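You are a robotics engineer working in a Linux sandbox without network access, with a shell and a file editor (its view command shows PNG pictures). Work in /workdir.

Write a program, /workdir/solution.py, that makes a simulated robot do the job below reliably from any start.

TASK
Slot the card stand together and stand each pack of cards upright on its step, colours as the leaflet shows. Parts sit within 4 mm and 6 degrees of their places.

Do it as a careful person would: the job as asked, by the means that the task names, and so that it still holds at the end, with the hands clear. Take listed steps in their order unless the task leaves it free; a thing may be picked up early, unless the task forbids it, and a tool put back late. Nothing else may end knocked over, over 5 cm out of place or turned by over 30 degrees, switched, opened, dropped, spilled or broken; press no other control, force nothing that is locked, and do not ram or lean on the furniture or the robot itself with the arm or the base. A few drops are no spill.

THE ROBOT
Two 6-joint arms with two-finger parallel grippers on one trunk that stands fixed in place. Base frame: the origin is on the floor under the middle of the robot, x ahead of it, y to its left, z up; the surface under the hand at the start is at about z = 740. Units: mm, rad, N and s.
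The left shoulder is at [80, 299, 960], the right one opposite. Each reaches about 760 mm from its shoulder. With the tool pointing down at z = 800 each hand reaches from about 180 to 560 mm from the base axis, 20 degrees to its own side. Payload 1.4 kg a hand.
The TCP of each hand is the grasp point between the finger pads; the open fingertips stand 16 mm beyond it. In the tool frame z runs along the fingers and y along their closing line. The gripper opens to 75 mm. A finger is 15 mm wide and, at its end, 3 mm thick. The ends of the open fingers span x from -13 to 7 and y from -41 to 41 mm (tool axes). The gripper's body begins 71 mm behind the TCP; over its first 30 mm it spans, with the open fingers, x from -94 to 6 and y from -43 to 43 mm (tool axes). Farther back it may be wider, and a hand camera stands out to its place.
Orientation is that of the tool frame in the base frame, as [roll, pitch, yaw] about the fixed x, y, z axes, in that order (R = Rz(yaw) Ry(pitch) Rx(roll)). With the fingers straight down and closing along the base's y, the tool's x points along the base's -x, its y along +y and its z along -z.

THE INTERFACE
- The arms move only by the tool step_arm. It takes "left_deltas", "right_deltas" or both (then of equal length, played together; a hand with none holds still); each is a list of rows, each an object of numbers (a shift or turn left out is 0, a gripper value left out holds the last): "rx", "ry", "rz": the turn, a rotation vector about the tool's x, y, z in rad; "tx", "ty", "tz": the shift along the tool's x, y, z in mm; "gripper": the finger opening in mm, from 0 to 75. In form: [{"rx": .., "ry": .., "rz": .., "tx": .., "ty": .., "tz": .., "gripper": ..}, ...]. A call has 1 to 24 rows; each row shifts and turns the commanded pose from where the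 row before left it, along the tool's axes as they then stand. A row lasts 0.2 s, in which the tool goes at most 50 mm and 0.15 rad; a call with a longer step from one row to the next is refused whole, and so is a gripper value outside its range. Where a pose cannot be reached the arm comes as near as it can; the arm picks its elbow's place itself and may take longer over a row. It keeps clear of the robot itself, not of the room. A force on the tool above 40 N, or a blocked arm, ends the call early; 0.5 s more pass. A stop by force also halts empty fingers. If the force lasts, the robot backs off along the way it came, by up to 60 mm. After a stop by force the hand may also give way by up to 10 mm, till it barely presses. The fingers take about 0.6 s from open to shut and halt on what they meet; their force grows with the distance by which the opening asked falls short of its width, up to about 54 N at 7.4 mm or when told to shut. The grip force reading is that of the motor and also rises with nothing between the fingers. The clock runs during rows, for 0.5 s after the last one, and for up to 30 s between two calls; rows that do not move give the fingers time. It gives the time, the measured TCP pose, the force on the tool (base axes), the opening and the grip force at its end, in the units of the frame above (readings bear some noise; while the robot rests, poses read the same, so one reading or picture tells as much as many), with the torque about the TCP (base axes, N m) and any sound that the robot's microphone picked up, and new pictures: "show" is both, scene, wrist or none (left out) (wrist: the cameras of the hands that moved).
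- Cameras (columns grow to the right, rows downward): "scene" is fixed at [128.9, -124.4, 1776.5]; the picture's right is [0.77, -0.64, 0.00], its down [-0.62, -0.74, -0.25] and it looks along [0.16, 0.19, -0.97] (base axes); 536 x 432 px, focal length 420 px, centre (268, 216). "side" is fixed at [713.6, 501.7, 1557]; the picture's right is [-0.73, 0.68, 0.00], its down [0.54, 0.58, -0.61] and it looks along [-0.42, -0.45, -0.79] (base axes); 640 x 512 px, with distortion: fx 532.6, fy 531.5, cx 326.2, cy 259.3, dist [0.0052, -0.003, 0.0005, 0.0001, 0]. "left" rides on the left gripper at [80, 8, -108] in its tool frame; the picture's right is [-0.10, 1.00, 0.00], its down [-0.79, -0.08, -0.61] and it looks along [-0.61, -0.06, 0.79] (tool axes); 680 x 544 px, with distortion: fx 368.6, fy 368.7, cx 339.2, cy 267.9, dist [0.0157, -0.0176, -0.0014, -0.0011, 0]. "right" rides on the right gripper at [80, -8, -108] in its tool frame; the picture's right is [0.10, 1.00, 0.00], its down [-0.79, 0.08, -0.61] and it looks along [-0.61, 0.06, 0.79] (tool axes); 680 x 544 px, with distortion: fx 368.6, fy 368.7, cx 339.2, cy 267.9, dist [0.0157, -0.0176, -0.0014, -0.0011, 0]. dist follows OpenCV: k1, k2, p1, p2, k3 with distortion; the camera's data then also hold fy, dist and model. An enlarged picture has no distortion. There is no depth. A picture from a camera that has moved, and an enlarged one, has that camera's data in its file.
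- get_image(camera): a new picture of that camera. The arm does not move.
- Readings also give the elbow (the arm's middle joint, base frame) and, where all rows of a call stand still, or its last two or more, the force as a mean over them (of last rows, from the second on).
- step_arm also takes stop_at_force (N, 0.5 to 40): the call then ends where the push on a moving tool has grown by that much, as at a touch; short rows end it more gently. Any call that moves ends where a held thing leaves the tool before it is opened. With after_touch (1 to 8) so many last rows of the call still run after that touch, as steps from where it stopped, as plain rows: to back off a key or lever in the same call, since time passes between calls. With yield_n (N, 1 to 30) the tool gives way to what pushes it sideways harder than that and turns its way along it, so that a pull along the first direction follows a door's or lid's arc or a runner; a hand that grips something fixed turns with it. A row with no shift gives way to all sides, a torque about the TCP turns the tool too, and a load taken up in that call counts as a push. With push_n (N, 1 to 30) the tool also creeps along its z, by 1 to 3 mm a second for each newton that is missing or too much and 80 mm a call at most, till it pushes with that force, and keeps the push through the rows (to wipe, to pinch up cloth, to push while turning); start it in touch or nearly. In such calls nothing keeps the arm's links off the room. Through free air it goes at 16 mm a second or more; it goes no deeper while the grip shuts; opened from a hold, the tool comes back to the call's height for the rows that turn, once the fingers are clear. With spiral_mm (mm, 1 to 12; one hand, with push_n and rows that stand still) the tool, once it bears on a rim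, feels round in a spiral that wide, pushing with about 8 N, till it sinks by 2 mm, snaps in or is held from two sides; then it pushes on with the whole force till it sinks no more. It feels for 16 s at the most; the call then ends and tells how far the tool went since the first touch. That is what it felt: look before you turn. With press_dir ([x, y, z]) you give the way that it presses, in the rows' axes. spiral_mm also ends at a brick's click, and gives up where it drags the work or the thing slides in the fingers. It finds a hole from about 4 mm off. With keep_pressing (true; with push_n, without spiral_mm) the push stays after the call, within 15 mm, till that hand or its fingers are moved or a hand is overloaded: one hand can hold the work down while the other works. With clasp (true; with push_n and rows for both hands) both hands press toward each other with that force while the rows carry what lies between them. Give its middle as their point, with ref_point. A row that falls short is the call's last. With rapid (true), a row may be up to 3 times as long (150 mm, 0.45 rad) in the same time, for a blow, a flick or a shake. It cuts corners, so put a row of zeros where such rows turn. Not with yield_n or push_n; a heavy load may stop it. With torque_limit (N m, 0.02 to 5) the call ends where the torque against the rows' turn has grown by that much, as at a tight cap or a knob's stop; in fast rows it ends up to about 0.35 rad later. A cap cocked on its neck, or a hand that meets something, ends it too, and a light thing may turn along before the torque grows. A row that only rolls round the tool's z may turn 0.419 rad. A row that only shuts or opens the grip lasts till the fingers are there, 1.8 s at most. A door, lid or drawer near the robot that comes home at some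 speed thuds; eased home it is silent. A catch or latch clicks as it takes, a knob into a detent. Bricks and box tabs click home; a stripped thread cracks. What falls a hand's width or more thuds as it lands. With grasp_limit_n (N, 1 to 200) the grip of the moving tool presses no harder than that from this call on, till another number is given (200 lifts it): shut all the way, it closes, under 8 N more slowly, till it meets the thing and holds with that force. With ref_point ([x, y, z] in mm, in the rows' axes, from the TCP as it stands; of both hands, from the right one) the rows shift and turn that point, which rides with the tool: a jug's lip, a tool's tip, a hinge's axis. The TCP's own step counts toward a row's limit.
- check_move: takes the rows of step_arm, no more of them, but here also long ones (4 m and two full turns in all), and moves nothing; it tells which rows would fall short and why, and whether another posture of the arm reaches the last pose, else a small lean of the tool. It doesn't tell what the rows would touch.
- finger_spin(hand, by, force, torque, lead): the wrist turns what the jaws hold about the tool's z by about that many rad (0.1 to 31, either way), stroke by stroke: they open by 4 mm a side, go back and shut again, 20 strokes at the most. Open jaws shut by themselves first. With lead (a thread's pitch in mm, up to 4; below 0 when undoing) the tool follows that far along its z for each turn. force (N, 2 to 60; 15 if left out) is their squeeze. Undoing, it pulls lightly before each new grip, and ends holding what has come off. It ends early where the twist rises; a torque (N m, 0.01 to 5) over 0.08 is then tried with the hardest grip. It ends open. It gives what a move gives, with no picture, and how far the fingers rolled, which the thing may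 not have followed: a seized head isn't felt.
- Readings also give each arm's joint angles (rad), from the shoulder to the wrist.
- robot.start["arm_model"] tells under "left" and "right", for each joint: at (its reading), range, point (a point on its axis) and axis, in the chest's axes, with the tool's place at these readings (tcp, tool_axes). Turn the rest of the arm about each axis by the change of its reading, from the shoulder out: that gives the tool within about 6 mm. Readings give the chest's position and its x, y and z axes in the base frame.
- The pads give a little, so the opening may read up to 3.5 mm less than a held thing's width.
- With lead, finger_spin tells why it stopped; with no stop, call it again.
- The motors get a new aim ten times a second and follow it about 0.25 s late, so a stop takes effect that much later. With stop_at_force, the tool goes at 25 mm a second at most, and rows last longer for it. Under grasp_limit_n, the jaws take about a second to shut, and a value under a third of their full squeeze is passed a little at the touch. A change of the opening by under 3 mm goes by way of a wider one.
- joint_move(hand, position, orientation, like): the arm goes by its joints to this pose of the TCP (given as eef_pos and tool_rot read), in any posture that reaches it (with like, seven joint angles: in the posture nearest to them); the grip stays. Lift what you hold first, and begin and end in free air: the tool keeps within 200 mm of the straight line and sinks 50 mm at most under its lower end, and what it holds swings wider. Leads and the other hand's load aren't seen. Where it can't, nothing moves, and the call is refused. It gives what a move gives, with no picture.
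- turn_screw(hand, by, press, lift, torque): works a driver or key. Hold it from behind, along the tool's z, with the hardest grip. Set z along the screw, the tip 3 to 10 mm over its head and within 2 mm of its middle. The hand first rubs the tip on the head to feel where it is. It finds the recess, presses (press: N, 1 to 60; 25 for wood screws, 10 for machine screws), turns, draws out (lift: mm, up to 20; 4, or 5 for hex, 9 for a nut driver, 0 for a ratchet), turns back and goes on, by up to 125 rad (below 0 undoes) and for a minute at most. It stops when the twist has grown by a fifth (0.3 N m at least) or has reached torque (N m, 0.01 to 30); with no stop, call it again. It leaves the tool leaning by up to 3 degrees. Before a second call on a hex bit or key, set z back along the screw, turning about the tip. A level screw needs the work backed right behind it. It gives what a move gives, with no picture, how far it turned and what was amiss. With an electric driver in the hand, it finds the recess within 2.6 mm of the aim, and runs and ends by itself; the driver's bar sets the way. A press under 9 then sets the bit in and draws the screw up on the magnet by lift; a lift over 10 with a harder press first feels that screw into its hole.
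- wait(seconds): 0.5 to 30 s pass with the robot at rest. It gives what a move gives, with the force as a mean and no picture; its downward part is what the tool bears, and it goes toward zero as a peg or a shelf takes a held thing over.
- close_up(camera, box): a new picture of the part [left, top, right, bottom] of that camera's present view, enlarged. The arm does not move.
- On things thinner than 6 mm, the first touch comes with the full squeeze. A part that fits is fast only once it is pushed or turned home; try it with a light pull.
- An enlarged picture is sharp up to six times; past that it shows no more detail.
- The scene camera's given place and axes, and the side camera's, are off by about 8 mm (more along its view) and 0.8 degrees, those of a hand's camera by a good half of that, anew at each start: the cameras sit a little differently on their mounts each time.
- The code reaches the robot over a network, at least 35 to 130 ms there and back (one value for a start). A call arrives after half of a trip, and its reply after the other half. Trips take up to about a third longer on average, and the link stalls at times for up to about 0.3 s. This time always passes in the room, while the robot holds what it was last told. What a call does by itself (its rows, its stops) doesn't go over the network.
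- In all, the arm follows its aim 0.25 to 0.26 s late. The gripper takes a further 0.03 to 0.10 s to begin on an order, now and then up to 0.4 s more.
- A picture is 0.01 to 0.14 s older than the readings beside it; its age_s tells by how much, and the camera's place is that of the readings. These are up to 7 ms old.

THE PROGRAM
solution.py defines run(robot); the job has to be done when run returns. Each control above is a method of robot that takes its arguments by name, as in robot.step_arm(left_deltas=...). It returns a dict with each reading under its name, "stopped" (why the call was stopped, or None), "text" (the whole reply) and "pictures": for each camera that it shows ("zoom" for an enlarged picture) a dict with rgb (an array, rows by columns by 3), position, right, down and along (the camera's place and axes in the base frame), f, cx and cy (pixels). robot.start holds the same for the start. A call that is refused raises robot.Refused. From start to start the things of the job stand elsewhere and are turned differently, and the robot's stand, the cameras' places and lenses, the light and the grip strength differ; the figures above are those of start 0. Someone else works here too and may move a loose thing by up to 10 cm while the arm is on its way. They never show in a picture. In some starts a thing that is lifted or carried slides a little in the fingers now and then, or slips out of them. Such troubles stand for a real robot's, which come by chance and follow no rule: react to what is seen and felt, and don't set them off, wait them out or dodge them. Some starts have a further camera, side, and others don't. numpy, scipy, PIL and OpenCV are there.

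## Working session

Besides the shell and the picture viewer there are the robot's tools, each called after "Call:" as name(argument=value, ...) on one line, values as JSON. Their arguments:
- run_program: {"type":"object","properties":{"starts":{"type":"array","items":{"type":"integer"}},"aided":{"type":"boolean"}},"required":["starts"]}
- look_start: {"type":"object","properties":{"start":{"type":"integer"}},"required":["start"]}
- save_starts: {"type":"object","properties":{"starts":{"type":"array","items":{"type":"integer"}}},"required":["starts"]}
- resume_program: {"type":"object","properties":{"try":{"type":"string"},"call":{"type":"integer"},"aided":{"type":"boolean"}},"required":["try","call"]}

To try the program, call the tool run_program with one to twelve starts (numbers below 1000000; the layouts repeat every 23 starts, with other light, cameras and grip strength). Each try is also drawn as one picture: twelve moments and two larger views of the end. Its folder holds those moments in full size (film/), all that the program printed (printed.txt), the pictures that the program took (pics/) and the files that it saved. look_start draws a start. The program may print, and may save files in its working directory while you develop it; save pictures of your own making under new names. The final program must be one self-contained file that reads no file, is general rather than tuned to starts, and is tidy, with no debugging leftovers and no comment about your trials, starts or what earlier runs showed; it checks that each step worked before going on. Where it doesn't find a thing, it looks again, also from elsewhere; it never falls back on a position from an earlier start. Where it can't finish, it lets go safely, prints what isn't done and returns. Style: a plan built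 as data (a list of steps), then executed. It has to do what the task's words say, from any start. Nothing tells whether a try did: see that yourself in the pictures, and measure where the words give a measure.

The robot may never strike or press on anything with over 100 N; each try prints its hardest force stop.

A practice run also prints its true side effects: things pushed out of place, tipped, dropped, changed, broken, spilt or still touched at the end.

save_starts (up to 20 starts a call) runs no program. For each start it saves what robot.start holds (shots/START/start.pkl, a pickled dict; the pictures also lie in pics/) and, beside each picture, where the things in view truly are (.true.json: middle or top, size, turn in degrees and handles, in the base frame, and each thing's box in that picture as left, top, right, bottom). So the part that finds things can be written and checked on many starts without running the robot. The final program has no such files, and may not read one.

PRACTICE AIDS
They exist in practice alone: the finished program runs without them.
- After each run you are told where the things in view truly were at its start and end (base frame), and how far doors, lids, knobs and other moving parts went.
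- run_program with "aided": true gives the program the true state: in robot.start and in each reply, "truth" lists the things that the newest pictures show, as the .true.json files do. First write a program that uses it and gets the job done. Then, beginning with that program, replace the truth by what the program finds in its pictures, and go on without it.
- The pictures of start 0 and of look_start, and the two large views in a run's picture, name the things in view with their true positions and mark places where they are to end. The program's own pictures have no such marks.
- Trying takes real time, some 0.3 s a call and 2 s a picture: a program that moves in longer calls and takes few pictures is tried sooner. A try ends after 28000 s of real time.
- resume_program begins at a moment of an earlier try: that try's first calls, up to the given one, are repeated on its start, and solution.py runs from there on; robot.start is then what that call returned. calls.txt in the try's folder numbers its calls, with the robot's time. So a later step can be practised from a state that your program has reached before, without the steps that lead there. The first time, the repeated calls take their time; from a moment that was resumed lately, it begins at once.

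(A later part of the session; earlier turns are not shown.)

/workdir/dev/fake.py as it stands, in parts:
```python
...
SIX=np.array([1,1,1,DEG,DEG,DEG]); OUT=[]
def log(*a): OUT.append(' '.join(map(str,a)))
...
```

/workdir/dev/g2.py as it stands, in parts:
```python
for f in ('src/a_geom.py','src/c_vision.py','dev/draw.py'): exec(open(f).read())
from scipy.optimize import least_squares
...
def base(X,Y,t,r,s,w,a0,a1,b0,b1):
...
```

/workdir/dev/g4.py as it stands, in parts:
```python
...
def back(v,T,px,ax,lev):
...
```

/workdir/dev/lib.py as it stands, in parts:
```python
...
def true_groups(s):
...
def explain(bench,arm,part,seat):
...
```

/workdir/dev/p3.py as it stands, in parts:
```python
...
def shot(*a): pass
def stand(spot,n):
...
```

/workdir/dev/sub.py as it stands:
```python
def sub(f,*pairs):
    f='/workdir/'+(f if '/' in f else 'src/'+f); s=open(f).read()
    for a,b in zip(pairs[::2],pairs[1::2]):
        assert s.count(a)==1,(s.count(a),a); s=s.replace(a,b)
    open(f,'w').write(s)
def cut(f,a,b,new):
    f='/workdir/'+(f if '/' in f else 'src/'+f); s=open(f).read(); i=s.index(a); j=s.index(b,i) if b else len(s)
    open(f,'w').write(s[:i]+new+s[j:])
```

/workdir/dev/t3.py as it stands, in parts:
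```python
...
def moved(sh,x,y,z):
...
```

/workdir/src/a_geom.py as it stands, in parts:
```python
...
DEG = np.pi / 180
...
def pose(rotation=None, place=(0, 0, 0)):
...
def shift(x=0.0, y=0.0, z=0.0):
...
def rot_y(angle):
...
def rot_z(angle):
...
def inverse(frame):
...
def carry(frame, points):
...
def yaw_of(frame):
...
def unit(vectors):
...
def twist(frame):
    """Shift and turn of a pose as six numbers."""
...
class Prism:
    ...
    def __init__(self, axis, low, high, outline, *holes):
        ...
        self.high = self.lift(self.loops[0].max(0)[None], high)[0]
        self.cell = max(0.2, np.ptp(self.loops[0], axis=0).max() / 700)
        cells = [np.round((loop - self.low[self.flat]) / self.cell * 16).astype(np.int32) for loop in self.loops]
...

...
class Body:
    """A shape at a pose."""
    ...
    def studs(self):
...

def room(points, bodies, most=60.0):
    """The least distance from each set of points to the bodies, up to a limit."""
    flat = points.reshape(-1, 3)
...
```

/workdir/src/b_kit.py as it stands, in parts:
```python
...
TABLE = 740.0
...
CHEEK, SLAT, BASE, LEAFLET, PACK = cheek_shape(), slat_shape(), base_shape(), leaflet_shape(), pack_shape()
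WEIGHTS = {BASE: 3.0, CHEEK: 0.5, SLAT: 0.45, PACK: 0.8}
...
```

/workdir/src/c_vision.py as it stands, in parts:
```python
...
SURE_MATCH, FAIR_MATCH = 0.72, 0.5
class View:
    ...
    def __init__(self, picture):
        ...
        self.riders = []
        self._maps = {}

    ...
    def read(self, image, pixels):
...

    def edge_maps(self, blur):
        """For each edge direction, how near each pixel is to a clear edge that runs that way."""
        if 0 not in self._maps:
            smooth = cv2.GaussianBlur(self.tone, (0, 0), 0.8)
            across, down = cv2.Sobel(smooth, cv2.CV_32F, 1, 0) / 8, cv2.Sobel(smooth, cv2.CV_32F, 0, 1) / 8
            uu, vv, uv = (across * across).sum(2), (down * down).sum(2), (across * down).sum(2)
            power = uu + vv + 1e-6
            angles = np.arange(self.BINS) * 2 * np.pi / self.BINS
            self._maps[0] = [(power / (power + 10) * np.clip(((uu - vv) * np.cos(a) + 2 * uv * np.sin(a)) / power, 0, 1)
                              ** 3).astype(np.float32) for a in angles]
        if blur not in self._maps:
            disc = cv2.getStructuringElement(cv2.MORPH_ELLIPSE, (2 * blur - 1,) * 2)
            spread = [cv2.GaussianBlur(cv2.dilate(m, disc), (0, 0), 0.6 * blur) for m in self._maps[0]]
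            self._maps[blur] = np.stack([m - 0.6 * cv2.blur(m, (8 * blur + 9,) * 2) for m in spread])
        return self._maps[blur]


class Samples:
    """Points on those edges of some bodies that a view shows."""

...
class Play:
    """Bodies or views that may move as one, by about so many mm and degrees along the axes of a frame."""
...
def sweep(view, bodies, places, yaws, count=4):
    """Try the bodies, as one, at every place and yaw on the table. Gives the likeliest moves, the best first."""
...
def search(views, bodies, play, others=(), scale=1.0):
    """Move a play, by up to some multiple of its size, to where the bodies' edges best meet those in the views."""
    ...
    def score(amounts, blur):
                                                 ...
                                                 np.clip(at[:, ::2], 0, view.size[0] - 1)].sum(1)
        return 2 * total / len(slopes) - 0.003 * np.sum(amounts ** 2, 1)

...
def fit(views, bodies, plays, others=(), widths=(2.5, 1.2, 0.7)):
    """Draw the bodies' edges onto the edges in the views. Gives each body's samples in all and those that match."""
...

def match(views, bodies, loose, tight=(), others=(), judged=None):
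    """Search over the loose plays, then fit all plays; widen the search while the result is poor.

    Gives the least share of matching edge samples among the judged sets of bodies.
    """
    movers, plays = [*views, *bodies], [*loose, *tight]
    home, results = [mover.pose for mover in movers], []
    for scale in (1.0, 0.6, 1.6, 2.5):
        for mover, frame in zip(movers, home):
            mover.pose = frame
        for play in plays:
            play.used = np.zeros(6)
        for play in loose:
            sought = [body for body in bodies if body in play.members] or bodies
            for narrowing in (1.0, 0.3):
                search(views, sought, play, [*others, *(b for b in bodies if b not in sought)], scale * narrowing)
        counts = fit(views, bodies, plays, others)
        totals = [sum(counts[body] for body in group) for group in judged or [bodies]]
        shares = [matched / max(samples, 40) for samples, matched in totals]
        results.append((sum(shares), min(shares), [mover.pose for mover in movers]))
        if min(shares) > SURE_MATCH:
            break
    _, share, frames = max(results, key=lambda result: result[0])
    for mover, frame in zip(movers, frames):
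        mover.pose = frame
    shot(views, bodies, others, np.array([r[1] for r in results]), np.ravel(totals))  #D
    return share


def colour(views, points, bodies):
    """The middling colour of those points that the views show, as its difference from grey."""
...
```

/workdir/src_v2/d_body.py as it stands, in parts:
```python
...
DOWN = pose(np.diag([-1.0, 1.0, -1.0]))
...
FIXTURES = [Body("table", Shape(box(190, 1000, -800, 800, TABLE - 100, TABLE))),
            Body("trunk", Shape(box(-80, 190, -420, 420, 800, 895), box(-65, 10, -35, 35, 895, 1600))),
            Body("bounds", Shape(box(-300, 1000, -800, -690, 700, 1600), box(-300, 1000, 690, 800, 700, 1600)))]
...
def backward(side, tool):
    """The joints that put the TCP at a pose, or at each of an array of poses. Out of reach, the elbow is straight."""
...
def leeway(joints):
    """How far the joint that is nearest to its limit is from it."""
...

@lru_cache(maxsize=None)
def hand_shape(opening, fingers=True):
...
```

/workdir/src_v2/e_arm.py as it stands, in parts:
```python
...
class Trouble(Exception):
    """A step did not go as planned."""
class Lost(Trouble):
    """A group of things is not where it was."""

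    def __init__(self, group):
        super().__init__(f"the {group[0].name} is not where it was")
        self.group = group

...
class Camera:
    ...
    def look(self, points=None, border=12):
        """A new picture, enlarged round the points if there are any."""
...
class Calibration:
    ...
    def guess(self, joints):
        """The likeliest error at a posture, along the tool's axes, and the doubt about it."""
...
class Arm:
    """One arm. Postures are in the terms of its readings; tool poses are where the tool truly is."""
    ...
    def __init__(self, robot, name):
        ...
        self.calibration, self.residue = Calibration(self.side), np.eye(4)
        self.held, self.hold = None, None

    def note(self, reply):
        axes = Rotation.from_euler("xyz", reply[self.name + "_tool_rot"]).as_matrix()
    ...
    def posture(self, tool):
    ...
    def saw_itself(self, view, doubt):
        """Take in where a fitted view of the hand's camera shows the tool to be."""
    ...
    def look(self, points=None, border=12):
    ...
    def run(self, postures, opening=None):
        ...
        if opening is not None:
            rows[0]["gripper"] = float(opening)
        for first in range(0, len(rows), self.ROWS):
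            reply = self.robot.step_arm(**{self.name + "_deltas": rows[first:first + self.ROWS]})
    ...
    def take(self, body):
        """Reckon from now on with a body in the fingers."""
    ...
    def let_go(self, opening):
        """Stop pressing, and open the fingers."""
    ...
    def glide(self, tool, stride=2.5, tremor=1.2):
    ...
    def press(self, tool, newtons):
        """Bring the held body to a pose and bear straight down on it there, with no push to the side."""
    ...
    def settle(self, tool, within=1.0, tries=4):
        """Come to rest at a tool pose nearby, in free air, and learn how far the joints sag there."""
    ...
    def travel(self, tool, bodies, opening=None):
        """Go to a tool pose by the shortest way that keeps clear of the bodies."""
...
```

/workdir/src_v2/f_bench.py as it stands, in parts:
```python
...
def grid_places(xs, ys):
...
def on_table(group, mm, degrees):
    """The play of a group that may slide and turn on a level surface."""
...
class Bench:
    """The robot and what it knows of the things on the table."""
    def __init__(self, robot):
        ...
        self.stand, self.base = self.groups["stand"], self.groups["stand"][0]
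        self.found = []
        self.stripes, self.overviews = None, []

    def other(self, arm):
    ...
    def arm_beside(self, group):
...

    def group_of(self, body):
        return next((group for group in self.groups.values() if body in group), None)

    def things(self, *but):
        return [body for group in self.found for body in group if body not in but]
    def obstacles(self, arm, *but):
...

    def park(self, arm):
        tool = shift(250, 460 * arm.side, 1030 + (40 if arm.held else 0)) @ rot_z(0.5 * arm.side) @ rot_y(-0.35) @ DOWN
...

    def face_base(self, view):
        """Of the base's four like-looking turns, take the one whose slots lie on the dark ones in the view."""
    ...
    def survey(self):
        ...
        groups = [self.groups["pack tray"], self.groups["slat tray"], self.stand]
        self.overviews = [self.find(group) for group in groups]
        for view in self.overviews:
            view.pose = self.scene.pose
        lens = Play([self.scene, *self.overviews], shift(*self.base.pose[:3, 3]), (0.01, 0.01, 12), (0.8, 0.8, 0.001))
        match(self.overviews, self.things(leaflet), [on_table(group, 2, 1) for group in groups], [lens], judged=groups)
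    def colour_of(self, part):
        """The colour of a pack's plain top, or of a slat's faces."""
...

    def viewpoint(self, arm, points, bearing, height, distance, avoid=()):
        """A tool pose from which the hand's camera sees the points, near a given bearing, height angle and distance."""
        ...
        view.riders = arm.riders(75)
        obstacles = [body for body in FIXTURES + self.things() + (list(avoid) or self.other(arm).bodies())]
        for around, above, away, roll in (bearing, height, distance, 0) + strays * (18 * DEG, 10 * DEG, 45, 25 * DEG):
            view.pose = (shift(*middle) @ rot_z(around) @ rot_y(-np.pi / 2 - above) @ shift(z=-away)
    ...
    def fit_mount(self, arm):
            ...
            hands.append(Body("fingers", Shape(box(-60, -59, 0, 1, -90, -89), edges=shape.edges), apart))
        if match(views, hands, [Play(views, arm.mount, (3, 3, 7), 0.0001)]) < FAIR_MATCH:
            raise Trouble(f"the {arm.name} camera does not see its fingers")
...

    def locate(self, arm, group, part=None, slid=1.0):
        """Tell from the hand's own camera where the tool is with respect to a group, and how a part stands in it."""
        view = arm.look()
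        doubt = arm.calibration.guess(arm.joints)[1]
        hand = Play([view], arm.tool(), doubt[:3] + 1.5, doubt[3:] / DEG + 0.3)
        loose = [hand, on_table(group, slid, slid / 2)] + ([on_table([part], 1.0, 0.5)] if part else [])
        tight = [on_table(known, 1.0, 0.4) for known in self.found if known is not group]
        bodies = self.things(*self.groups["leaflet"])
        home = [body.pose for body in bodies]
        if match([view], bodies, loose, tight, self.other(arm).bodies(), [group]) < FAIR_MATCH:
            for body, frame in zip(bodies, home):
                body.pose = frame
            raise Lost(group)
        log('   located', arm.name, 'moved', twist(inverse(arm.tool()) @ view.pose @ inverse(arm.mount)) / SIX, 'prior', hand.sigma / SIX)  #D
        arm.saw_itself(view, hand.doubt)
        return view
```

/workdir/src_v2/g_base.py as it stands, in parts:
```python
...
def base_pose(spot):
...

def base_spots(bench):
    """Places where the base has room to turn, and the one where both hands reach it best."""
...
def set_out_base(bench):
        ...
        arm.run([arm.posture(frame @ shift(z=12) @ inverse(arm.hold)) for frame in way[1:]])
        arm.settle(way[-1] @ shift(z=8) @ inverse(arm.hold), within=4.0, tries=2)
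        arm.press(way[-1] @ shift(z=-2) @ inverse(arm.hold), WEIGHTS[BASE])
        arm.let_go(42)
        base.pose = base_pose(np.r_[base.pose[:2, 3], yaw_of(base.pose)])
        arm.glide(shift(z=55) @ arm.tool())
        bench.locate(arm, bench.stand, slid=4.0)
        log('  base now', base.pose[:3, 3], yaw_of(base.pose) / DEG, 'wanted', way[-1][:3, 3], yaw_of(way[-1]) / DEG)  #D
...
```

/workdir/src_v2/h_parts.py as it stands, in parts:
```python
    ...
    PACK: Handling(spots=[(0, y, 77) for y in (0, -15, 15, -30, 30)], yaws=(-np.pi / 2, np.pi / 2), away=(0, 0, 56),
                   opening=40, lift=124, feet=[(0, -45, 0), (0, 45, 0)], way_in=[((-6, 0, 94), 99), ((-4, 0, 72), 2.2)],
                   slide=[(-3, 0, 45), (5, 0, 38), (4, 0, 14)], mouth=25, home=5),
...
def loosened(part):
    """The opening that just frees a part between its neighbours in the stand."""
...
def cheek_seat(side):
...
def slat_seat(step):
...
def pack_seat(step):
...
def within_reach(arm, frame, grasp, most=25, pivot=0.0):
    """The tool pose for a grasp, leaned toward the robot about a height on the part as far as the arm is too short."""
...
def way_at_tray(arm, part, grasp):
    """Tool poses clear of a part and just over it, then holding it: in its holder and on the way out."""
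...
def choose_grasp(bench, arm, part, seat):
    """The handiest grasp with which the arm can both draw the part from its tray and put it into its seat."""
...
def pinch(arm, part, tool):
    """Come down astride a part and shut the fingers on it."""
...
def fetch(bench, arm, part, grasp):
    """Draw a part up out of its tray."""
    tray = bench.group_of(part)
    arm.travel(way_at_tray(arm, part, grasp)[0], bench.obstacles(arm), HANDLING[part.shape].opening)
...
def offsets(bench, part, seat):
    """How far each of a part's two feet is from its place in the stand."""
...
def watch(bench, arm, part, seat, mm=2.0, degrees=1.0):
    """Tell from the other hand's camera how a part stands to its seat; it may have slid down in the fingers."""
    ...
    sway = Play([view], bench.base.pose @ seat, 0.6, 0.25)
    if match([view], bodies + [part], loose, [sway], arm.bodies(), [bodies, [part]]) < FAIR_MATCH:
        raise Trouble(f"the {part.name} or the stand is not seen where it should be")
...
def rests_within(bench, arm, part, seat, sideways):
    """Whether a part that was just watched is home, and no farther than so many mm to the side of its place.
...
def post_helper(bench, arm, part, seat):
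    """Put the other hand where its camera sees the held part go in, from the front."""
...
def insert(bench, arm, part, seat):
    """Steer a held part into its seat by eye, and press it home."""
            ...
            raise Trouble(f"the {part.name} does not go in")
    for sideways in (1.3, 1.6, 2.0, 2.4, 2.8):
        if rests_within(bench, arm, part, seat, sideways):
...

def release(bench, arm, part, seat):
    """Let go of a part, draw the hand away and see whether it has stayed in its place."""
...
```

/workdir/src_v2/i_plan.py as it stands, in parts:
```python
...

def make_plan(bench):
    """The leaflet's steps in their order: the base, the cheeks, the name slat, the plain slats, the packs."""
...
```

```bash
cd /workdir && python3 - <<'E'
exec(open('dev/sub.py').read())
# geometry helpers
sub('a_geom.py','''def room(points, bodies, most=60.0):''','''def poses(movers):
    return np.array([mover.pose for mover in movers])


def put(movers, frames):
    for mover, frame in zip(movers, frames):
        mover.pose = frame


def studs_of(bodies):
    return np.concatenate([body.studs() for body in bodies])


def room(points, bodies, most=60.0):''','max(0.2, np.ptp','max(0.25, np.ptp')
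sub('d_body.py','@lru_cache(maxsize=None)','@lru_cache(maxsize=20)')
cut('c_vision.py','    def edge_maps','class Samples','''    def edge_maps(self, blur):
        """For each edge direction, how near each pixel is to a clear edge that runs that way, up to 100."""
        if 0 not in self.maps:
            smooth = cv2.GaussianBlur(self.tone, (0, 0), 0.8)
            across, down = cv2.Sobel(smooth, cv2.CV_32F, 1, 0) / 8, cv2.Sobel(smooth, cv2.CV_32F, 0, 1) / 8
            uu, vv, uv = (across * across).sum(2), (down * down).sum(2), (across * down).sum(2)
            power, self.maps[0] = uu + vv + 1e-6, []
            for angle in np.linspace(0, 2 * np.pi, self.BINS, endpoint=False, dtype=np.float32):
                agreement = np.clip(((uu - vv) * np.cos(angle) + 2 * uv * np.sin(angle)) / power, 0, 1)
                self.maps[0].append(np.round(100 * power / (power + 10) * agreement ** 3).astype(np.uint8))
        if blur not in self.maps:
            disc = cv2.getStructuringElement(cv2.MORPH_ELLIPSE, (2 * blur - 1,) * 2)
            wide = [cv2.GaussianBlur(cv2.dilate(m, disc), (0, 0), 0.6 * blur) for m in self.maps[0]]
            self.maps[blur] = np.stack([(m - 0.6 * cv2.blur(m, (8 * blur + 9,) * 2)).astype(np.int8) for m in wide])
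        return self.maps[blur]


''')
sub('c_vision.py','self._maps = {}','self.maps = {}','- 0.003 * np.sum','- 0.3 * np.sum')
cut('c_vision.py','def match(','def colour(','''def match(views, bodies, loose, tight=(), others=(), judged=None):
    """Search over the loose plays, then fit all plays; widen the search while the result is poor.

    Gives the share of matching edge samples for each of the judged sets of bodies.
    """
    movers, plays = [*views, *bodies], [*loose, *tight]
    home, results = poses(movers), []
    for scale in (1.0, 0.6, 1.6, 2.5):
        put(movers, home)
        for play in plays:
            play.used = np.zeros(6)
        for play in loose:
            sought = [body for body in bodies if body in play.members] or bodies
            for narrowing in (1.0, 0.3):
                search(views, sought, play, [*others, *(b for b in bodies if b not in sought)], scale * narrowing)
        counts = fit(views, bodies, plays, others)
        totals = [sum(counts[body] for body in group) for group in judged or [bodies]]
        shares = [matched / max(samples, 40) for samples, matched in totals]
        results.append((shares, poses(movers)))
        if min(shares) > SURE_MATCH:
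            break
    shares, frames = max(results, key=lambda result: sum(result[0]))
    put(movers, frames)
    shot(views, bodies, others, np.array([min(r[0]) for r in results]), np.ravel(totals))  #D
    return shares


''')

# arm
sub('e_arm.py','''        self.held, self.hold = None, None

''','''        self.shut, self.held, self.hold = False, None, None

''','''            rows[0]["gripper"] = float(opening)
''','''            rows[0]["gripper"], self.shut = float(opening), opening == 0
''')

# bench
sub('f_bench.py','''        self.found = []
        self.stripes, self.overviews = None, []
''','''        self.holders = {part: (group, inverse(group[0].pose) @ part.pose)
                        for group in self.groups.values() for part in group[1:]}
        self.found, self.just_found = [], []
        self.stripes, self.overviews, self.jobs = None, [], {}
''','''    def group_of(self, body):
        return next((group for group in self.groups.values() if body in group), None)

''','')
cut('f_bench.py','    def park(self','    def face_base','''    def park(self, *arms):
        """Draw the given arms, or both, back from the table."""
        for arm in arms or self.arms:
            tool = shift(250, 460 * arm.side, 1070 if arm.held else 1030) @ rot_z(0.5 * arm.side) @ rot_y(-0.35) @ DOWN
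            if np.linalg.norm(arm.posture(tool) - arm.joints) > 0.15:
                arm.travel(tool, self.obstacles(arm))

    def lookouts(self):
        """Cameras to seek with, one after the other, each with the places it overlooks and its doubt in degrees."""
        self.park()
        yield self.scene, grid_places(np.arange(240, 900, 8.0), np.arange(-520, 521, 8.0)), 0.8
        for arm, y in product([arm for arm in self.arms if not arm.held], (80, 300)):
            places = grid_places(np.arange(330, 670, 6.0), arm.side * np.arange(y - 130, y + 130, 6.0))
            self.park(self.other(arm))
            arm.travel(self.viewpoint(arm, places + (0, 0, TABLE), np.pi, 50 * DEG, 560), self.obstacles(arm), 75)
            yield arm, places, arm.calibration.guess(arm.joints)[1][3:].max() / DEG

    def find(self, group):
        """Seek a group all over the table: from above, and failing that with the hands. Gives an enlarged view."""
        home, things = poses(group), self.things(*group)
        yaws = (np.arange(-180, 180, 5) if group is self.stand else np.arange(-48, 49, 4)) * DEG
        for camera, places, tilt in self.lookouts():
            others = things + [body for arm in self.arms if arm is not camera for body in arm.bodies()]
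            places, results = places[room(places[:, None] + (0, 0, TABLE + 10), things) > 50], []
            for move in sweep(camera.look(), group, places, yaws):
                put(group, move @ home)
                view = camera.look(studs_of(group))
                if group == [self.base]:
                    self.face_base(view)
                lens = Play([view], shift(*group[0].pose[:3, 3]), (0.01, 0.01, 12), (tilt, tilt, 0.001))
                results.append((*match([view], group, [on_table(group, 6, 3)], [lens], others), poses(group), view))
                if results[-1][0] > SURE_MATCH:
                    break
            share, frames, view = max(results, key=lambda result: result[0])
            put(group, frames if share > FAIR_MATCH else home)
            if share > FAIR_MATCH:
                self.found = [known for known in self.found if known is not group] + [group]
                self.just_found.append(group)
                return view
        raise Trouble(f"the {group[0].name} is not to be seen")

''')
sub('f_bench.py','''        self.overviews = [self.find(group) for group in groups]
        for view in self.overviews:
            view.pose = self.scene.pose
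''','''        for group in groups:
            self.find(group)
        self.park()
        self.overviews = [self.scene.look(studs_of(group)) for group in groups]
''','''        obstacles = [body for body in FIXTURES + self.things() + (list(avoid) or self.other(arm).bodies())]
''','''        obstacles = FIXTURES + self.things() + avoid if avoid else self.obstacles(arm)
''','avoid=()','avoid=None','''(3, 3, 7), 0.0001)]) < FAIR_MATCH''','''(3, 3, 7), 0.0001)])[0] < FAIR_MATCH''')
cut('f_bench.py','    def locate(',None,'''    def locate(self, arm, group, part=None, slid=1.0):
        """Tell from the hand's own camera where the tool is with respect to a group, and how a part stands in it.

        A doubtful result means that the group has been moved, unless it has only just been found there.
        """
        view, singled = arm.look(), [[part]] if part else []
        doubt = arm.calibration.guess(arm.joints)[1]
        hand = Play([view], arm.tool(), doubt[:3] + 1.5, doubt[3:] / DEG + 0.3)
        loose = [hand, on_table(group, slid, slid / 2)] + [on_table(single, 1.0, 0.5) for single in singled]
        tight = [on_table(known, 1.0, 0.4) for known in self.found if known is not group]
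        bodies = self.things(*self.groups["leaflet"])
        home = poses(bodies)
        shares = match([view], bodies, loose, tight, self.other(arm).bodies(), [group] + singled)
        surprise = np.linalg.norm(twist(inverse(arm.tool()) @ view.pose @ inverse(arm.mount)) / hand.sigma)
        log('   located', arm.name, 'moved', twist(inverse(arm.tool()) @ view.pose @ inverse(arm.mount)) / SIX, 'prior', hand.sigma / SIX, np.array(shares))  #D
        doubtful = (shares[0] < SURE_MATCH or surprise > 3.5) and group not in self.just_found
        if doubtful or min(shares) < FAIR_MATCH:
            put(bodies, home)
            raise Lost(group, part if shares[0] > SURE_MATCH else None)
        arm.saw_itself(view, hand.doubt)
        return view
''')
sub('e_arm.py','''    """A group of things is not where it was."""

    def __init__(self, group):
        super().__init__(f"the {group[0].name} is not where it was")
''','''    """A group of things, or a part of it, is not where it was."""

    def __init__(self, group, part=None):
        super().__init__(f"the {(part or group[0]).name} is not where it should be")
''')

# base
sub('g_base.py','''def base_spots(bench):''','''def standing(body):
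    """The pose of a body when it stands on the table right below where it is."""
    return shift(*body.pose[:2, 3], TABLE - body.shape.low[2]) @ rot_z(yaw_of(body.pose))


def put_down(arm, frame):
    """Lower the held body to a pose on the table close by, let go and rise."""
    body = arm.held
    arm.settle(frame @ shift(z=8) @ inverse(arm.hold), within=4.0, tries=2)
    arm.press(frame @ shift(z=-2) @ inverse(arm.hold), WEIGHTS[body.shape])
    arm.let_go(42)
    body.pose = standing(body)
    arm.glide(shift(z=55) @ arm.tool())


def base_spots(bench):''','''        arm.settle(way[-1] @ shift(z=8) @ inverse(arm.hold), within=4.0, tries=2)
        arm.press(way[-1] @ shift(z=-2) @ inverse(arm.hold), WEIGHTS[BASE])
        arm.let_go(42)
        base.pose = base_pose(np.r_[base.pose[:2, 3], yaw_of(base.pose)])
        arm.glide(shift(z=55) @ arm.tool())
''','''        put_down(arm, way[-1])
''')

# parts
sub('h_parts.py','((-4, 0, 72), 2.2)','((-3, 0, 72), 2.2)','tray = bench.group_of(part)','tray = bench.holders[part][0]',
'''    if match([view], bodies + [part], loose, [sway], arm.bodies(), [bodies, [part]]) < FAIR_MATCH:''','''    if min(match([view], bodies + [part], loose, [sway], arm.bodies(), [bodies, [part]])) < FAIR_MATCH:''')
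cut('h_parts.py','def release(',None,'''def release(bench, arm, part):
    """Let go of a part in the stand and draw the hand away."""
    arm.let_go(loosened(part))
    bench.stand.append(part)
    arm.glide(way_at_tray(arm, part, inverse(arm.hold))[0], 3.0)


def take_again(bench, arm, part):
    """Take hold once more of a part that is in the stand but not in its place."""
    arm.travel(way_at_tray(arm, part, inverse(arm.hold))[0], bench.obstacles(arm), loosened(part))
    pinch(arm, part, part.pose @ inverse(arm.hold))
    bench.stand.remove(part)
    arm.take(part)


def expect_fallen(bench, part, seat):
    """Expect a part that has slipped out to have fallen into its holder or its seat, whichever was nearer."""
    tray, holder = bench.holders[part]
    options = [(tray, tray[0].pose @ holder), (bench.stand, bench.base.pose @ seat)]
    group, part.pose = min(options, key=lambda option: np.linalg.norm((option[1] - part.pose)[:2, 3]))
    group.append(part)


def install(bench, shape, number):
    """Fetch a part, put it into its seat, let go and see that it stays there."""
    arm, part, seat = bench.jobs[shape][number]
    if part is not arm.held and part not in bench.things():
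        expect_fallen(bench, part, seat)
    if part is not arm.held and part not in bench.stand:
        fetch(bench, arm, part, choose_grasp(bench, arm, part, bench.base.pose @ seat))
    post_helper(bench, arm, part, seat)
    for again in (True, True, False):
        if arm.held:
            insert(bench, arm, part, seat)
            release(bench, arm, part)
        watch(bench, arm, part, seat)
        if rests_within(bench, arm, part, seat, 2.5):
            x, y, _ = offsets(bench, part, seat).mean(0) * (shape is PACK)
            part.pose = bench.base.pose @ seat @ shift(np.clip(x, -1.5, 1.5), y)
            return
        if again:
            take_again(bench, arm, part)
    raise Trouble(f"the {part.name} does not stay in its place")
''')
sub('h_parts.py','(1.3, 1.6, 2.0, 2.4, 2.8)','(1.2, 1.4, 1.7, 2.0, 2.3)')

cut('i_plan.py','def make_plan(',None,'''def sort_parts(bench):
    """Give every part its arm and its seat: the teal slat goes in front, the packs as the leaflet's colours run."""
    trays = [bench.groups["pack tray"], bench.groups["slat tray"]]
    packs, slats = (tray[2:] for tray in trays)
    teal = min(slats, key=lambda slat: bench.colour_of(slat)[0])
    slats.sort(key=lambda slat: slat is not teal)
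    tints = np.array([bench.colour_of(pack) for pack in packs])
    likeness = unit(bench.stripes - bench.stripes.mean(0)) @ unit(tints - tints.mean(0)).T
    steps, chosen = linear_sum_assignment(-likeness)
    log('  colours', likeness[steps, chosen], np.sort(likeness, 1)[:, -2], np.array([bench.colour_of(s)[0] for s in slats]))  #D
    arms = [bench.arm_beside(tray) for tray in trays]
    bench.jobs = {CHEEK: [(arm, tray[1], cheek_seat(arm.side)) for arm, tray in zip(arms, trays)],
                  SLAT: [(arms[1], slat, slat_seat(step)) for step, slat in enumerate(slats)],
                  PACK: [(arms[0], packs[index], pack_seat(step)) for step, index in zip(steps, chosen)]}


def inspect(bench):
    """Look at the finished stand from the front, and see that no pack has left its place."""
    arms, packs, seats = zip(*bench.jobs[PACK])
    helper, points = bench.other(arms[0]), studs_of(bench.stand)
    bench.park(arms[0])
    bearing = yaw_of(bench.base.pose) + np.pi - helper.side * 15 * DEG
    helper.travel(bench.viewpoint(helper, points, bearing, 35 * DEG, 370), bench.obstacles(helper), 75)
    bench.locate(helper, bench.stand)
    view = helper.look(points)
    plays = [Play([view], bench.base.pose, 1.0, 0.3)] + [on_table([pack], 1.0, 0.5) for pack in packs]
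    shares = match([view], bench.stand, plays, judged=[[pack] for pack in packs])
    for step, (pack, seat, share) in enumerate(zip(packs, seats, shares)):
        log('  inspect', offsets(bench, pack, seat).mean(0), share)  #D
        if share < FAIR_MATCH or np.linalg.norm(offsets(bench, pack, seat).mean(0)) > 4:
            raise Trouble(f"the pack on step {step + 1} is out of its place")


def make_plan():
    """The leaflet's steps in their order: the base, the cheeks, the slats and the packs, from the front to the back."""
    return [Step("find the things and read the leaflet", get_bearings, ()),
            Step("sort the parts", sort_parts, ()),
            Step("set out the base", set_out_base, ()),
            *[Step(f"slot in cheek {k + 1}", install, (CHEEK, k)) for k in range(2)],
            *[Step(f"slot in slat {k + 1}", install, (SLAT, k)) for k in range(6)],
            *[Step(f"stand its pack on step {k + 1}", install, (PACK, k)) for k in range(5)],
            Step("see that all is in place", inspect, ()),
            Step("draw the hands back", Bench.park, ())]


# ---------------------------------------------------------------- carrying out the plan

def back_off(bench, arm):
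    """Raise a hand, with the part it holds, till it is clear of everything."""
    if arm.held is bench.base:
        put_down(arm, standing(bench.base))
    if arm.shut and not arm.held:
        arm.let_go(arm.opening + 7)
    load = carry(arm.hold, arm.held.shape.studs) if arm.held else None
    for _ in range(4):
        if arm.room(arm.tool(), bench.things(), load=load) < 15:
            arm.glide(within_reach(arm, shift(*arm.tool()[:3, 3]) @ shift(z=30), pose(arm.tool())))


def take_stock(bench, trouble):
    """Get clear after a trouble, and find again what has moved."""
    for arm in bench.arms:
        back_off(bench, arm)
    if isinstance(trouble, Lost):
        bench.find(trouble.group)
    elif isinstance(trouble, Slipped) and trouble.body is bench.base:
        bench.base.pose = standing(bench.base)
        bench.find(bench.stand)


def set_aside(bench, arm):
    """Stand the held part on a free spot of the table."""
    part, grasp = arm.held, inverse(arm.hold)
    places = grid_places(bench.base.pose[0, 3] + np.arange(-20, 100, 20.0), np.arange(-500, 501, 20.0))
    spots = np.array([shift(*place[:2] - part.pose[:2, 3]) for place in places]) @ standing(part)
    rooms = arm.room(spots @ grasp, bench.obstacles(arm)[1:], load=carry(arm.hold, part.shape.studs))
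    spot = spots[np.argmax(np.minimum(rooms, 150 * leeway(backward(arm.side, spots @ grasp))))]
    arm.travel(spot @ shift(z=45) @ grasp, bench.obstacles(arm))
    put_down(arm, spot)
    bench.found.append([part])


def stand_down(bench):
    """Give up safely: nothing stays in the hands, and they are drawn back."""
    for arm in bench.arms:
        back_off(bench, arm)
    for arm in sorted(bench.arms, key=lambda arm: arm.held is not None):
        if arm.held:
            set_aside(bench, arm)
        bench.park(arm)


def carry_out(robot, bench, step):
    """Do a step, and try it again after a trouble. Gives the last trouble if it cannot be done."""
    trouble, bench.just_found = None, []
    for _ in range(6):
        try:
            if trouble:
                take_stock(bench, trouble)
            step.action(bench, *step.arguments)
            return None
        except (Trouble, robot.Refused) as new:
            log('TROUBLE', new)  #D
            print(f"While trying to {step.words}: {new}")
            trouble = new
    return trouble


def run(robot):
    bench, plan = Bench(robot), make_plan()
    for index, step in enumerate(plan):
        log('STEP', step.words)  #D
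        trouble = carry_out(robot, bench, step)
        if trouble:
            carry_out(robot, bench, Step("let go", stand_down, ()))
            print(f"Stopped because {trouble}. Not done: {'; '.join(rest.words for rest in plan[index:])}.")
            log('NOT DONE', trouble)  #D
            return
    print("The stand is slotted together and every pack stands on its step.")
''')
E
cat dev/fake.py dev/all.sh
```

```text
# kinematic dry run of planning on all layouts, no vision
exec(open('dev/lib.py').read())
SIX=np.array([1,1,1,DEG,DEG,DEG]); OUT=[]
def log(*a): OUT.append(' '.join(map(str,a)))
class Fake:
    def __init__(s,n):
        s.start=start(n); s.st=dict(s.start); s.T={h:forward(sd,backward(sd,tool(s.start,h))) for h,sd in(('left',1),('right',-1))}; s.rows=0
    def step_arm(s,**kw):
        for h in s.T:
            for r in kw.get(h+'_deltas',[]):
                s.T[h]=s.T[h]@untwist(np.array([r[k] for k in("tx", "ty", "tz", "rx", "ry", "rz")])); s.rows+=1
                if 'gripper' in r: s.st[h+'_grip_width']=r['gripper'] or s.thick
            s.st[h+'_eef_pos']=s.T[h][:3,3]; s.st[h+'_tool_rot']=Rotation.from_matrix(s.T[h][:3,:3]).as_euler('xyz')
        return dict(s.st,stopped=None,text='')
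Bench.locate=lambda *a,**k:None
def watch(bench,arm,part,seat,*a,**k):
    seat=bench.base.pose@seat
    if arm.held and (inverse(seat)@part.pose)[2,3]<0: arm.glide(seat@inverse(arm.hold))
    feet=np.array(HANDLING[part.shape].feet); return carry(inverse(seat)@part.pose,feet)-feet
import traceback
for n in map(int,sys.argv[1:]) if sys.argv[1:] else range(23):
    R=Fake(n); B=Bench(R); B.groups=true_groups(n); B.stand=B.groups['stand']; B.base=B.stand[0]; OUT.clear(); t0=time.time()
    for a in B.arms: B.park(a)
    B.found=list(B.groups.values())
    B.stripes=np.eye(5)[[2,4,0,1,3]]; B.colour_of=lambda p:np.eye(5)[B.groups['pack tray'].index(p)-2] if p.shape is PACK else [B.groups['slat tray'].index(p)]
    try:
        for st in make_plan(B):
            log('STEP',st.words); R.thick=36 if not st.arguments else min(st.arguments[1].shape.high-st.arguments[1].shape.low)
            st.action(B,*st.arguments)
        for a in B.arms: B.park(a)
    except Trouble as e: print('  FAIL',st.words,e,[l.split(' in ')[-1] for l in traceback.format_exc().splitlines() if ', in ' in l][1:])
    if len(sys.argv)==2 and st.arguments and B.group_of(st.arguments[1]) not in (None,B.stand): _,p,f=st.arguments; explain(B,B.arm_beside(B.group_of(p)),p,B.base.pose@f)
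    g=[eval(l.split('grasp ')[1].split(' slack')[0]) for l in OUT if l.startswith('  grasp')]
    print(n,'%ds'%(time.time()-t0),'rows',R.rows,'basemoves',sum('base grip' in l for l in OUT),' '.join('%d/%d'%(a[0][0],a[2]) for a in g),'min slack/reach/free',[min(float(l.split()[k]) for l in OUT if l.startswith('  grasp')) for k in(-7,-5,-1)],'cost',max(float(l.split()[-3]) for l in OUT if l.startswith('  grasp')),'maxchecks',max(int(l.split('checks ')[1].split()[0]) for l in OUT if 'checks' in l),flush=True)
    open('v/fake.txt','w').write('\n'.join(OUT))
(OMP_NUM_THREADS=1 python3 dev/fake.py 0 1 2 3 4 5 6 7 8 9 10 11 > v/f1.txt & OMP_NUM_THREADS=1 python3 dev/fake.py 12 13 14 15 16 17 18 19 20 21 22 > v/f2.txt; wait; cat v/f1.txt v/f2.txt | cut -c1-220)
```

```bash
cd /workdir && python3 - <<'E'
exec(open('dev/sub.py').read())
sub('i_plan.py','''        back_off(bench, arm)
    for arm in sorted(bench.arms, key=lambda arm: arm.held is not None):
        if arm.held:
            set_aside(bench, arm)
        bench.park(arm)
''','''        back_off(bench, arm)
        if arm.held:
            set_aside(bench, arm)
    bench.park()
''')
sub('dev/fake.py','''        for st in make_plan(B):
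            log('STEP',st.words); R.thick=36 if not st.arguments else min(st.arguments[1].shape.high-st.arguments[1].shape.low)
''','''        for _ in B.lookouts(): pass
        B.park()
        for st in make_plan()[1:]:
            log('STEP',st.words); R.thick=36 if not st.arguments else min(st.arguments[0].high-st.arguments[0].low)
''','''    if len(sys.argv)==2 and st.arguments and B.group_of(st.arguments[1]) not in (None,B.stand): _,p,f=st.arguments; explain(B,B.arm_beside(B.group_of(p)),p,B.base.pose@f)
''','','import traceback','''import traceback
Arm.look=lambda s,*a:Body('v',None)
def match(*a,**k): return [1]*5''')
E
time bash dev/all.sh; grep -a viewpoint v/fake.txt | sed -n '1,4p;$p'
```

```text
   viewpoint left 139 30 351 -1
   viewpoint right 222 31 354 0
   viewpoint right 220 32 340 0
   viewpoint right 220 32 340 0
   viewpoint left 140 32 340 0Traceback (most recent call last):
  File "/workdir/dev/fake.py", line 33, in <module>
    st.action(B,*st.arguments)
    ~~~~~~~~~^^^^^^^^^^^^^^^^^
  File "/workdir/src/h_parts.py", line 244, in install
    fetch(bench, arm, part, choose_grasp(bench, arm, part, bench.base.pose @ seat))
    ~~~~~^^^^^^^^^^^^^^^^^^^^^^^^^^^^^^^^^^^^^^^^^^^^^^^^^^^^^^^^^^^^^^^^^^^^^^^^^^
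  File "/workdir/src/h_parts.py", line 107, in fetch
    tray = bench.holders[part][0]
           ~~~~~~~~~~~~~^^^^^^
KeyError: <__main__.Body object at 0x7f74e4eda450>
Traceback (most recent call last):
  File "/workdir/dev/fake.py", line 33, in <module>
    st.action(B,*st.arguments)
    ~~~~~~~~~^^^^^^^^^^^^^^^^^
  File "/workdir/src/h_parts.py", line 244, in install
    fetch(bench, arm, part, choose_grasp(bench, arm, part, bench.base.pose @ seat))
    ~~~~~^^^^^^^^^^^^^^^^^^^^^^^^^^^^^^^^^^^^^^^^^^^^^^^^^^^^^^^^^^^^^^^^^^^^^^^^^^
  File "/workdir/src/h_parts.py", line 107, in fetch
    tray = bench.holders[part][0]
           ~~~~~~~~~~~~~^^^^^^
KeyError: <__main__.Body object at 0x7fcafb0ea330>

real	0m2.342s
user	0m3.229s
sys	0m0.279s
```

```bash
cd /workdir && python3 - <<'E'
exec(open('dev/sub.py').read())
sub('dev/fake.py',"B.groups=true_groups(n); B.stand=B.groups['stand']; B.base=B.stand[0];","[put(B.groups[k],poses(g)) for k,g in true_groups(n).items()];",
'''    B.found=list(B.groups.values())
''','''    for _ in B.lookouts(): pass
    B.park(); B.found=list(B.groups.values())
''','''        for _ in B.lookouts(): pass
        B.park()
''','')
E
time bash dev/all.sh; grep -a viewpoint v/fake.txt | sed -n '1,4p;$p'
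```

```text
0 12s rows 3752 basemoves 2 0/15 0/15 0/15 0/15 0/15 0/15 0/20 0/25 0/15 0/20 0/25 0/35 0/40 min slack/reach/free [0.31, 0.09, 3.7] cost 3.0 maxchecks 69
1 15s rows 3789 basemoves 2 0/15 0/15 0/15 0/15 0/15 0/20 0/30 0/40 0/15 0/20 0/30 0/35 0/45 min slack/reach/free [0.33, 0.06, 1.8] cost 6.5 maxchecks 83
2 14s rows 3759 basemoves 2 0/15 0/15 0/15 0/15 0/15 0/15 0/20 0/30 0/15 0/15 0/25 0/35 0/40 min slack/reach/free [0.34, 0.06, 3.8] cost 4.2 maxchecks 89
3 14s rows 3557 basemoves 1 0/15 0/15 0/15 0/15 0/15 0/20 0/30 0/35 0/15 1/20 0/30 0/40 0/45 min slack/reach/free [0.28, 0.07, 2.2] cost 6.1 maxchecks 102
4 13s rows 3546 basemoves 1 0/15 0/15 0/15 0/15 0/15 0/20 0/35 0/35 0/20 0/20 0/30 0/40 0/45 min slack/reach/free [0.3, 0.06, 3.0] cost 5.2 maxchecks 74
  FAIL slot in slat 4 no free way for the left arm ['install', 'insert', 'travel']
5 11s rows 1611 basemoves 1 0/15 0/15 1/-10 1/-5 1/0 1/10 min slack/reach/free [0.33, 0.06, 2.7] cost 4.7 maxchecks 54
  FAIL slot in slat 4 no free way for the left arm ['install', 'insert', 'travel']
6 6s rows 1619 basemoves 1 0/15 0/15 0/15 0/15 0/15 0/15 min slack/reach/free [0.38, 0.2, 6.3] cost 0.7 maxchecks 52
7 13s rows 3558 basemoves 1 0/15 0/15 0/15 0/15 0/15 0/25 0/30 0/40 0/15 0/15 0/20 0/30 0/40 min slack/reach/free [0.32, 0.08, 3.7] cost 4.6 maxchecks 116
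8 12s rows 3581 basemoves 1 0/15 0/15 0/15 0/15 0/15 0/20 0/30 0/35 0/15 0/20 0/25 0/35 0/45 min slack/reach/free [0.33, 0.07, 3.7] cost 5.5 maxchecks 80
9 12s rows 3547 basemoves 1 0/15 0/15 0/15 0/15 0/15 0/20 0/30 0/35 0/15 0/20 0/30 0/40 0/45 min slack/reach/free [0.31, 0.07, 3.7] cost 5.6 maxchecks 69
10 14s rows 3771 basemoves 2 0/15 0/20 0/15 0/15 0/20 0/30 0/40 0/50 0/15 0/15 0/25 0/35 0/40 min slack/reach/free [0.19, 0.06, 2.0] cost 7.4 maxchecks 103
11 10s rows 3532 basemoves 1 0/15 0/15 0/15 0/15 0/15 0/15 0/20 0/30 0/15 0/15 0/25 0/30 0/40 min slack/reach/free [0.36, 0.11, 3.8] cost 3.0 maxchecks 60
  FAIL slot in slat 4 no free way for the left arm ['install', 'insert', 'travel']
12 6s rows 1603 basemoves 1 0/15 0/15 0/15 0/15 0/15 0/15 min slack/reach/free [0.36, 0.17, 6.3] cost 0.7 maxchecks 61
13 17s rows 3546 basemoves 1 0/15 0/20 0/15 0/15 0/20 0/25 0/35 0/45 0/15 0/15 0/25 0/30 0/30 min slack/reach/free [0.06, 0.06, 3.8] cost 7.8 maxchecks 149
14 12s rows 3536 basemoves 1 0/15 0/15 0/15 0/15 0/15 0/15 0/20 0/30 0/15 0/15 0/25 0/30 0/40 min slack/reach/free [0.36, 0.07, 3.8] cost 3.0 maxchecks 61
15 14s rows 3566 basemoves 1 0/15 0/15 0/15 0/15 0/20 0/25 0/30 0/40 0/10 0/15 0/25 0/35 0/45 min slack/reach/free [0.34, 0.06, 3.8] cost 5.5 maxchecks 89
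16 13s rows 3776 basemoves 2 0/15 0/15 0/15 0/15 0/15 0/15 0/20 0/30 0/15 0/15 0/25 0/30 0/40 min slack/reach/free [0.35, 0.06, 3.8] cost 3.7 maxchecks 62
17 13s rows 3581 basemoves 1 0/15 0/15 0/15 0/15 0/15 0/20 0/30 0/40 0/20 1/20 0/30 0/40 0/45 min slack/reach/free [0.34, 0.06, 3.0] cost 6.4 maxchecks 74
18 13s rows 3782 basemoves 2 0/15 0/15 0/15 0/15 0/15 0/15 0/25 0/30 0/15 0/15 0/20 0/30 0/40 min slack/reach/free [0.35, 0.07, 3.7] cost 3.8 maxchecks 104
  FAIL slot in slat 4 no free way for the left arm ['install', 'insert', 'travel']
19 5s rows 1632 basemoves 1 0/15 0/15 0/15 0/15 0/15 0/20 min slack/reach/free [0.38, 0.12, 6.2] cost 1.1 maxchecks 68
20 12s rows 3778 basemoves 2 0/15 0/15 0/15 0/15 0/15 0/15 0/20 0/30 0/15 0/15 0/25 0/30 0/40 min slack/reach/free [0.33, 0.07, 3.8] cost 3.0 maxchecks 88
21 11s rows 3781 basemoves 2 0/15 0/15 0/15 0/15 0/15 0/15 0/20 0/25 0/15 0/20 0/25 0/35 0/40 min slack/reach/free [0.31, 0.08, 3.7] cost 3.0 maxchecks 87
22 12s rows 3545 basemoves 1 0/15 0/15 0/15 0/15 0/15 0/15 0/20 0/30 0/15 0/15 0/20 0/30 0/40 min slack/reach/free [0.34, 0.07, 3.7] cost 4.1 maxchecks 102
   viewpoint left 174 45 554 -12
   viewpoint left 177 44 541 -4
   viewpoint right 186 45 545 4
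   viewpoint right 181 46 533 1
   viewpoint left 162 35 368 -3
real	2m32.665s
user	4m45.634s
sys	0m0.423s
```

```bash
cd /workdir && python3 dev/fake.py 6 && tail -12 v/fake.txt | cut -c1-200; python3 dev/fake.py 12 && tail -12 v/fake.txt | cut -c1-200
```

```text
  FAIL slot in slat 4 no free way for the left arm ['install', 'insert', 'travel']
6 6s rows 1613 basemoves 1 0/15 0/15 0/15 0/15 0/15 0/15 min slack/reach/free [0.38, 0.2, 6.3] cost 0.7 maxchecks 58
   settle left 0.0 sag [ 0.  0. -0. -0. -0.  0.]
   settle left 0.0 sag [ 0.  0. -0. -0.  0.  0.]
  rests [ 0. -0.  0. -0. -0. -0.]
  rests [ 0. -0.  0. -0. -0. -0.]
STEP slot in slat 4
  grasp ((0, (0, 0, 58)), -1.5707963267948966, 15) slack 0.38 reach 0.20 cost 0.7 free 6.3
   travel left via 1 checks 12 ends [28.06 28.06] goal [-0.17  0.56  1.51  1.08  0.26  1.6 ]
   settle left 0.0 sag [-0.  0. -0. -0. -0. -0.]
   settle left 0.0 sag [-0.  0. -0. -0. -0. -0.]
  gripped 6.0 q [-0.17  0.65  1.65  0.85  0.26  1.6 ]
   viewpoint right 220 32 340 0
   travel right via 0 checks 0 ends [60. 60.] goal [ 0.81 -0.41  1.89  1.05  0.06  0.19]
  FAIL slot in slat 4 no free way for the left arm ['install', 'insert', 'travel']
12 5s rows 1603 basemoves 1 0/15 0/15 0/15 0/15 0/15 0/15 min slack/reach/free [0.36, 0.17, 6.3] cost 0.7 maxchecks 61
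   settle left 0.0 sag [ 0. -0. -0.  0. -0.  0.]
   settle left 0.0 sag [ 0. -0. -0.  0.  0.  0.]
  rests [ 0.  0.  0. -0.  0.  0.]
  rests [ 0.  0.  0. -0.  0.  0.]
STEP slot in slat 4
  grasp ((0, (0, 0, 58)), -1.5707963267948966, 15) slack 0.36 reach 0.17 cost 0.7 free 6.3
   travel left via 1 checks 11 ends [28.06 28.06] goal [-0.19  0.59  1.45  1.06  0.26  1.41]
   settle left 0.0 sag [-0. -0. -0.  0. -0.  0.]
   settle left 0.0 sag [-0. -0. -0.  0. -0.  0.]
  gripped 6.0 q [-0.19  0.69  1.59  0.83  0.26  1.41]
   viewpoint right 220 32 340 0
   travel right via 0 checks 0 ends [60. 60.] goal [ 0.77 -0.39  1.88  1.04  0.04  0.16]
```

```bash
cd /workdir && python3 - <<'E'
import sys
sys.argv=['x','6']
src=open('dev/fake.py').read().replace("    except Trouble as e: print(","    except Trouble as e: TB=e.__traceback__; print(")
exec(src)
while TB.tb_next: TB=TB.tb_next
L=TB.tb_frame.f_locals
print('iters',L['_'],'ends',L['free'][:2],'usable',L['usable'].sum(),len(L['stops']),'start',L['start'],'goal',L['goal'])
print('left edges from start/goal',(L['lengths'][0]>0).sum(),(L['lengths'][1]>0).sum())
print('backed',[ (leeway(b).round(2)) for b in L['backed']], L['free'][:12].round())
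a=L['self']
for k in(0,1):
    print([(b.name,round(float(a.room(L['ends'][k],[b],L['widest'],L['load'])))) for b in L['bodies'] if a.room(L['ends'][k],[b],L['widest'],L['load'])<59])
E
```

```text
  FAIL slot in slat 4 no free way for the left arm ['install', 'insert', 'travel']
6 5s rows 1613 basemoves 1 0/15 0/15 0/15 0/15 0/15 0/15 min slack/reach/free [0.38, 0.2, 6.3] cost 0.7 maxchecks 58
iters 111 ends [48.08 30.81] usable 87 122 start [-0.17  0.52  1.36  1.26  0.26  1.6 ] goal [-0.81  0.6   1.01  1.34  0.18  0.74]
left edges from start/goal 79 1
backed [array([0.27, 0.2 ]), array([ 0.09, -0.01]), array([0.14, 0.01]), array([-0.07, -0.33]), array([-0.02, -0.31]), array([-0.27, -0.38])] [48. 31. 60. 60. 28.  0. 60. 60.  0.  2. 60. 11.]
[('slat', 48)]
[('cheek', 32), ('cheek', 32), ('slat', 31), ('link', 56)]
```

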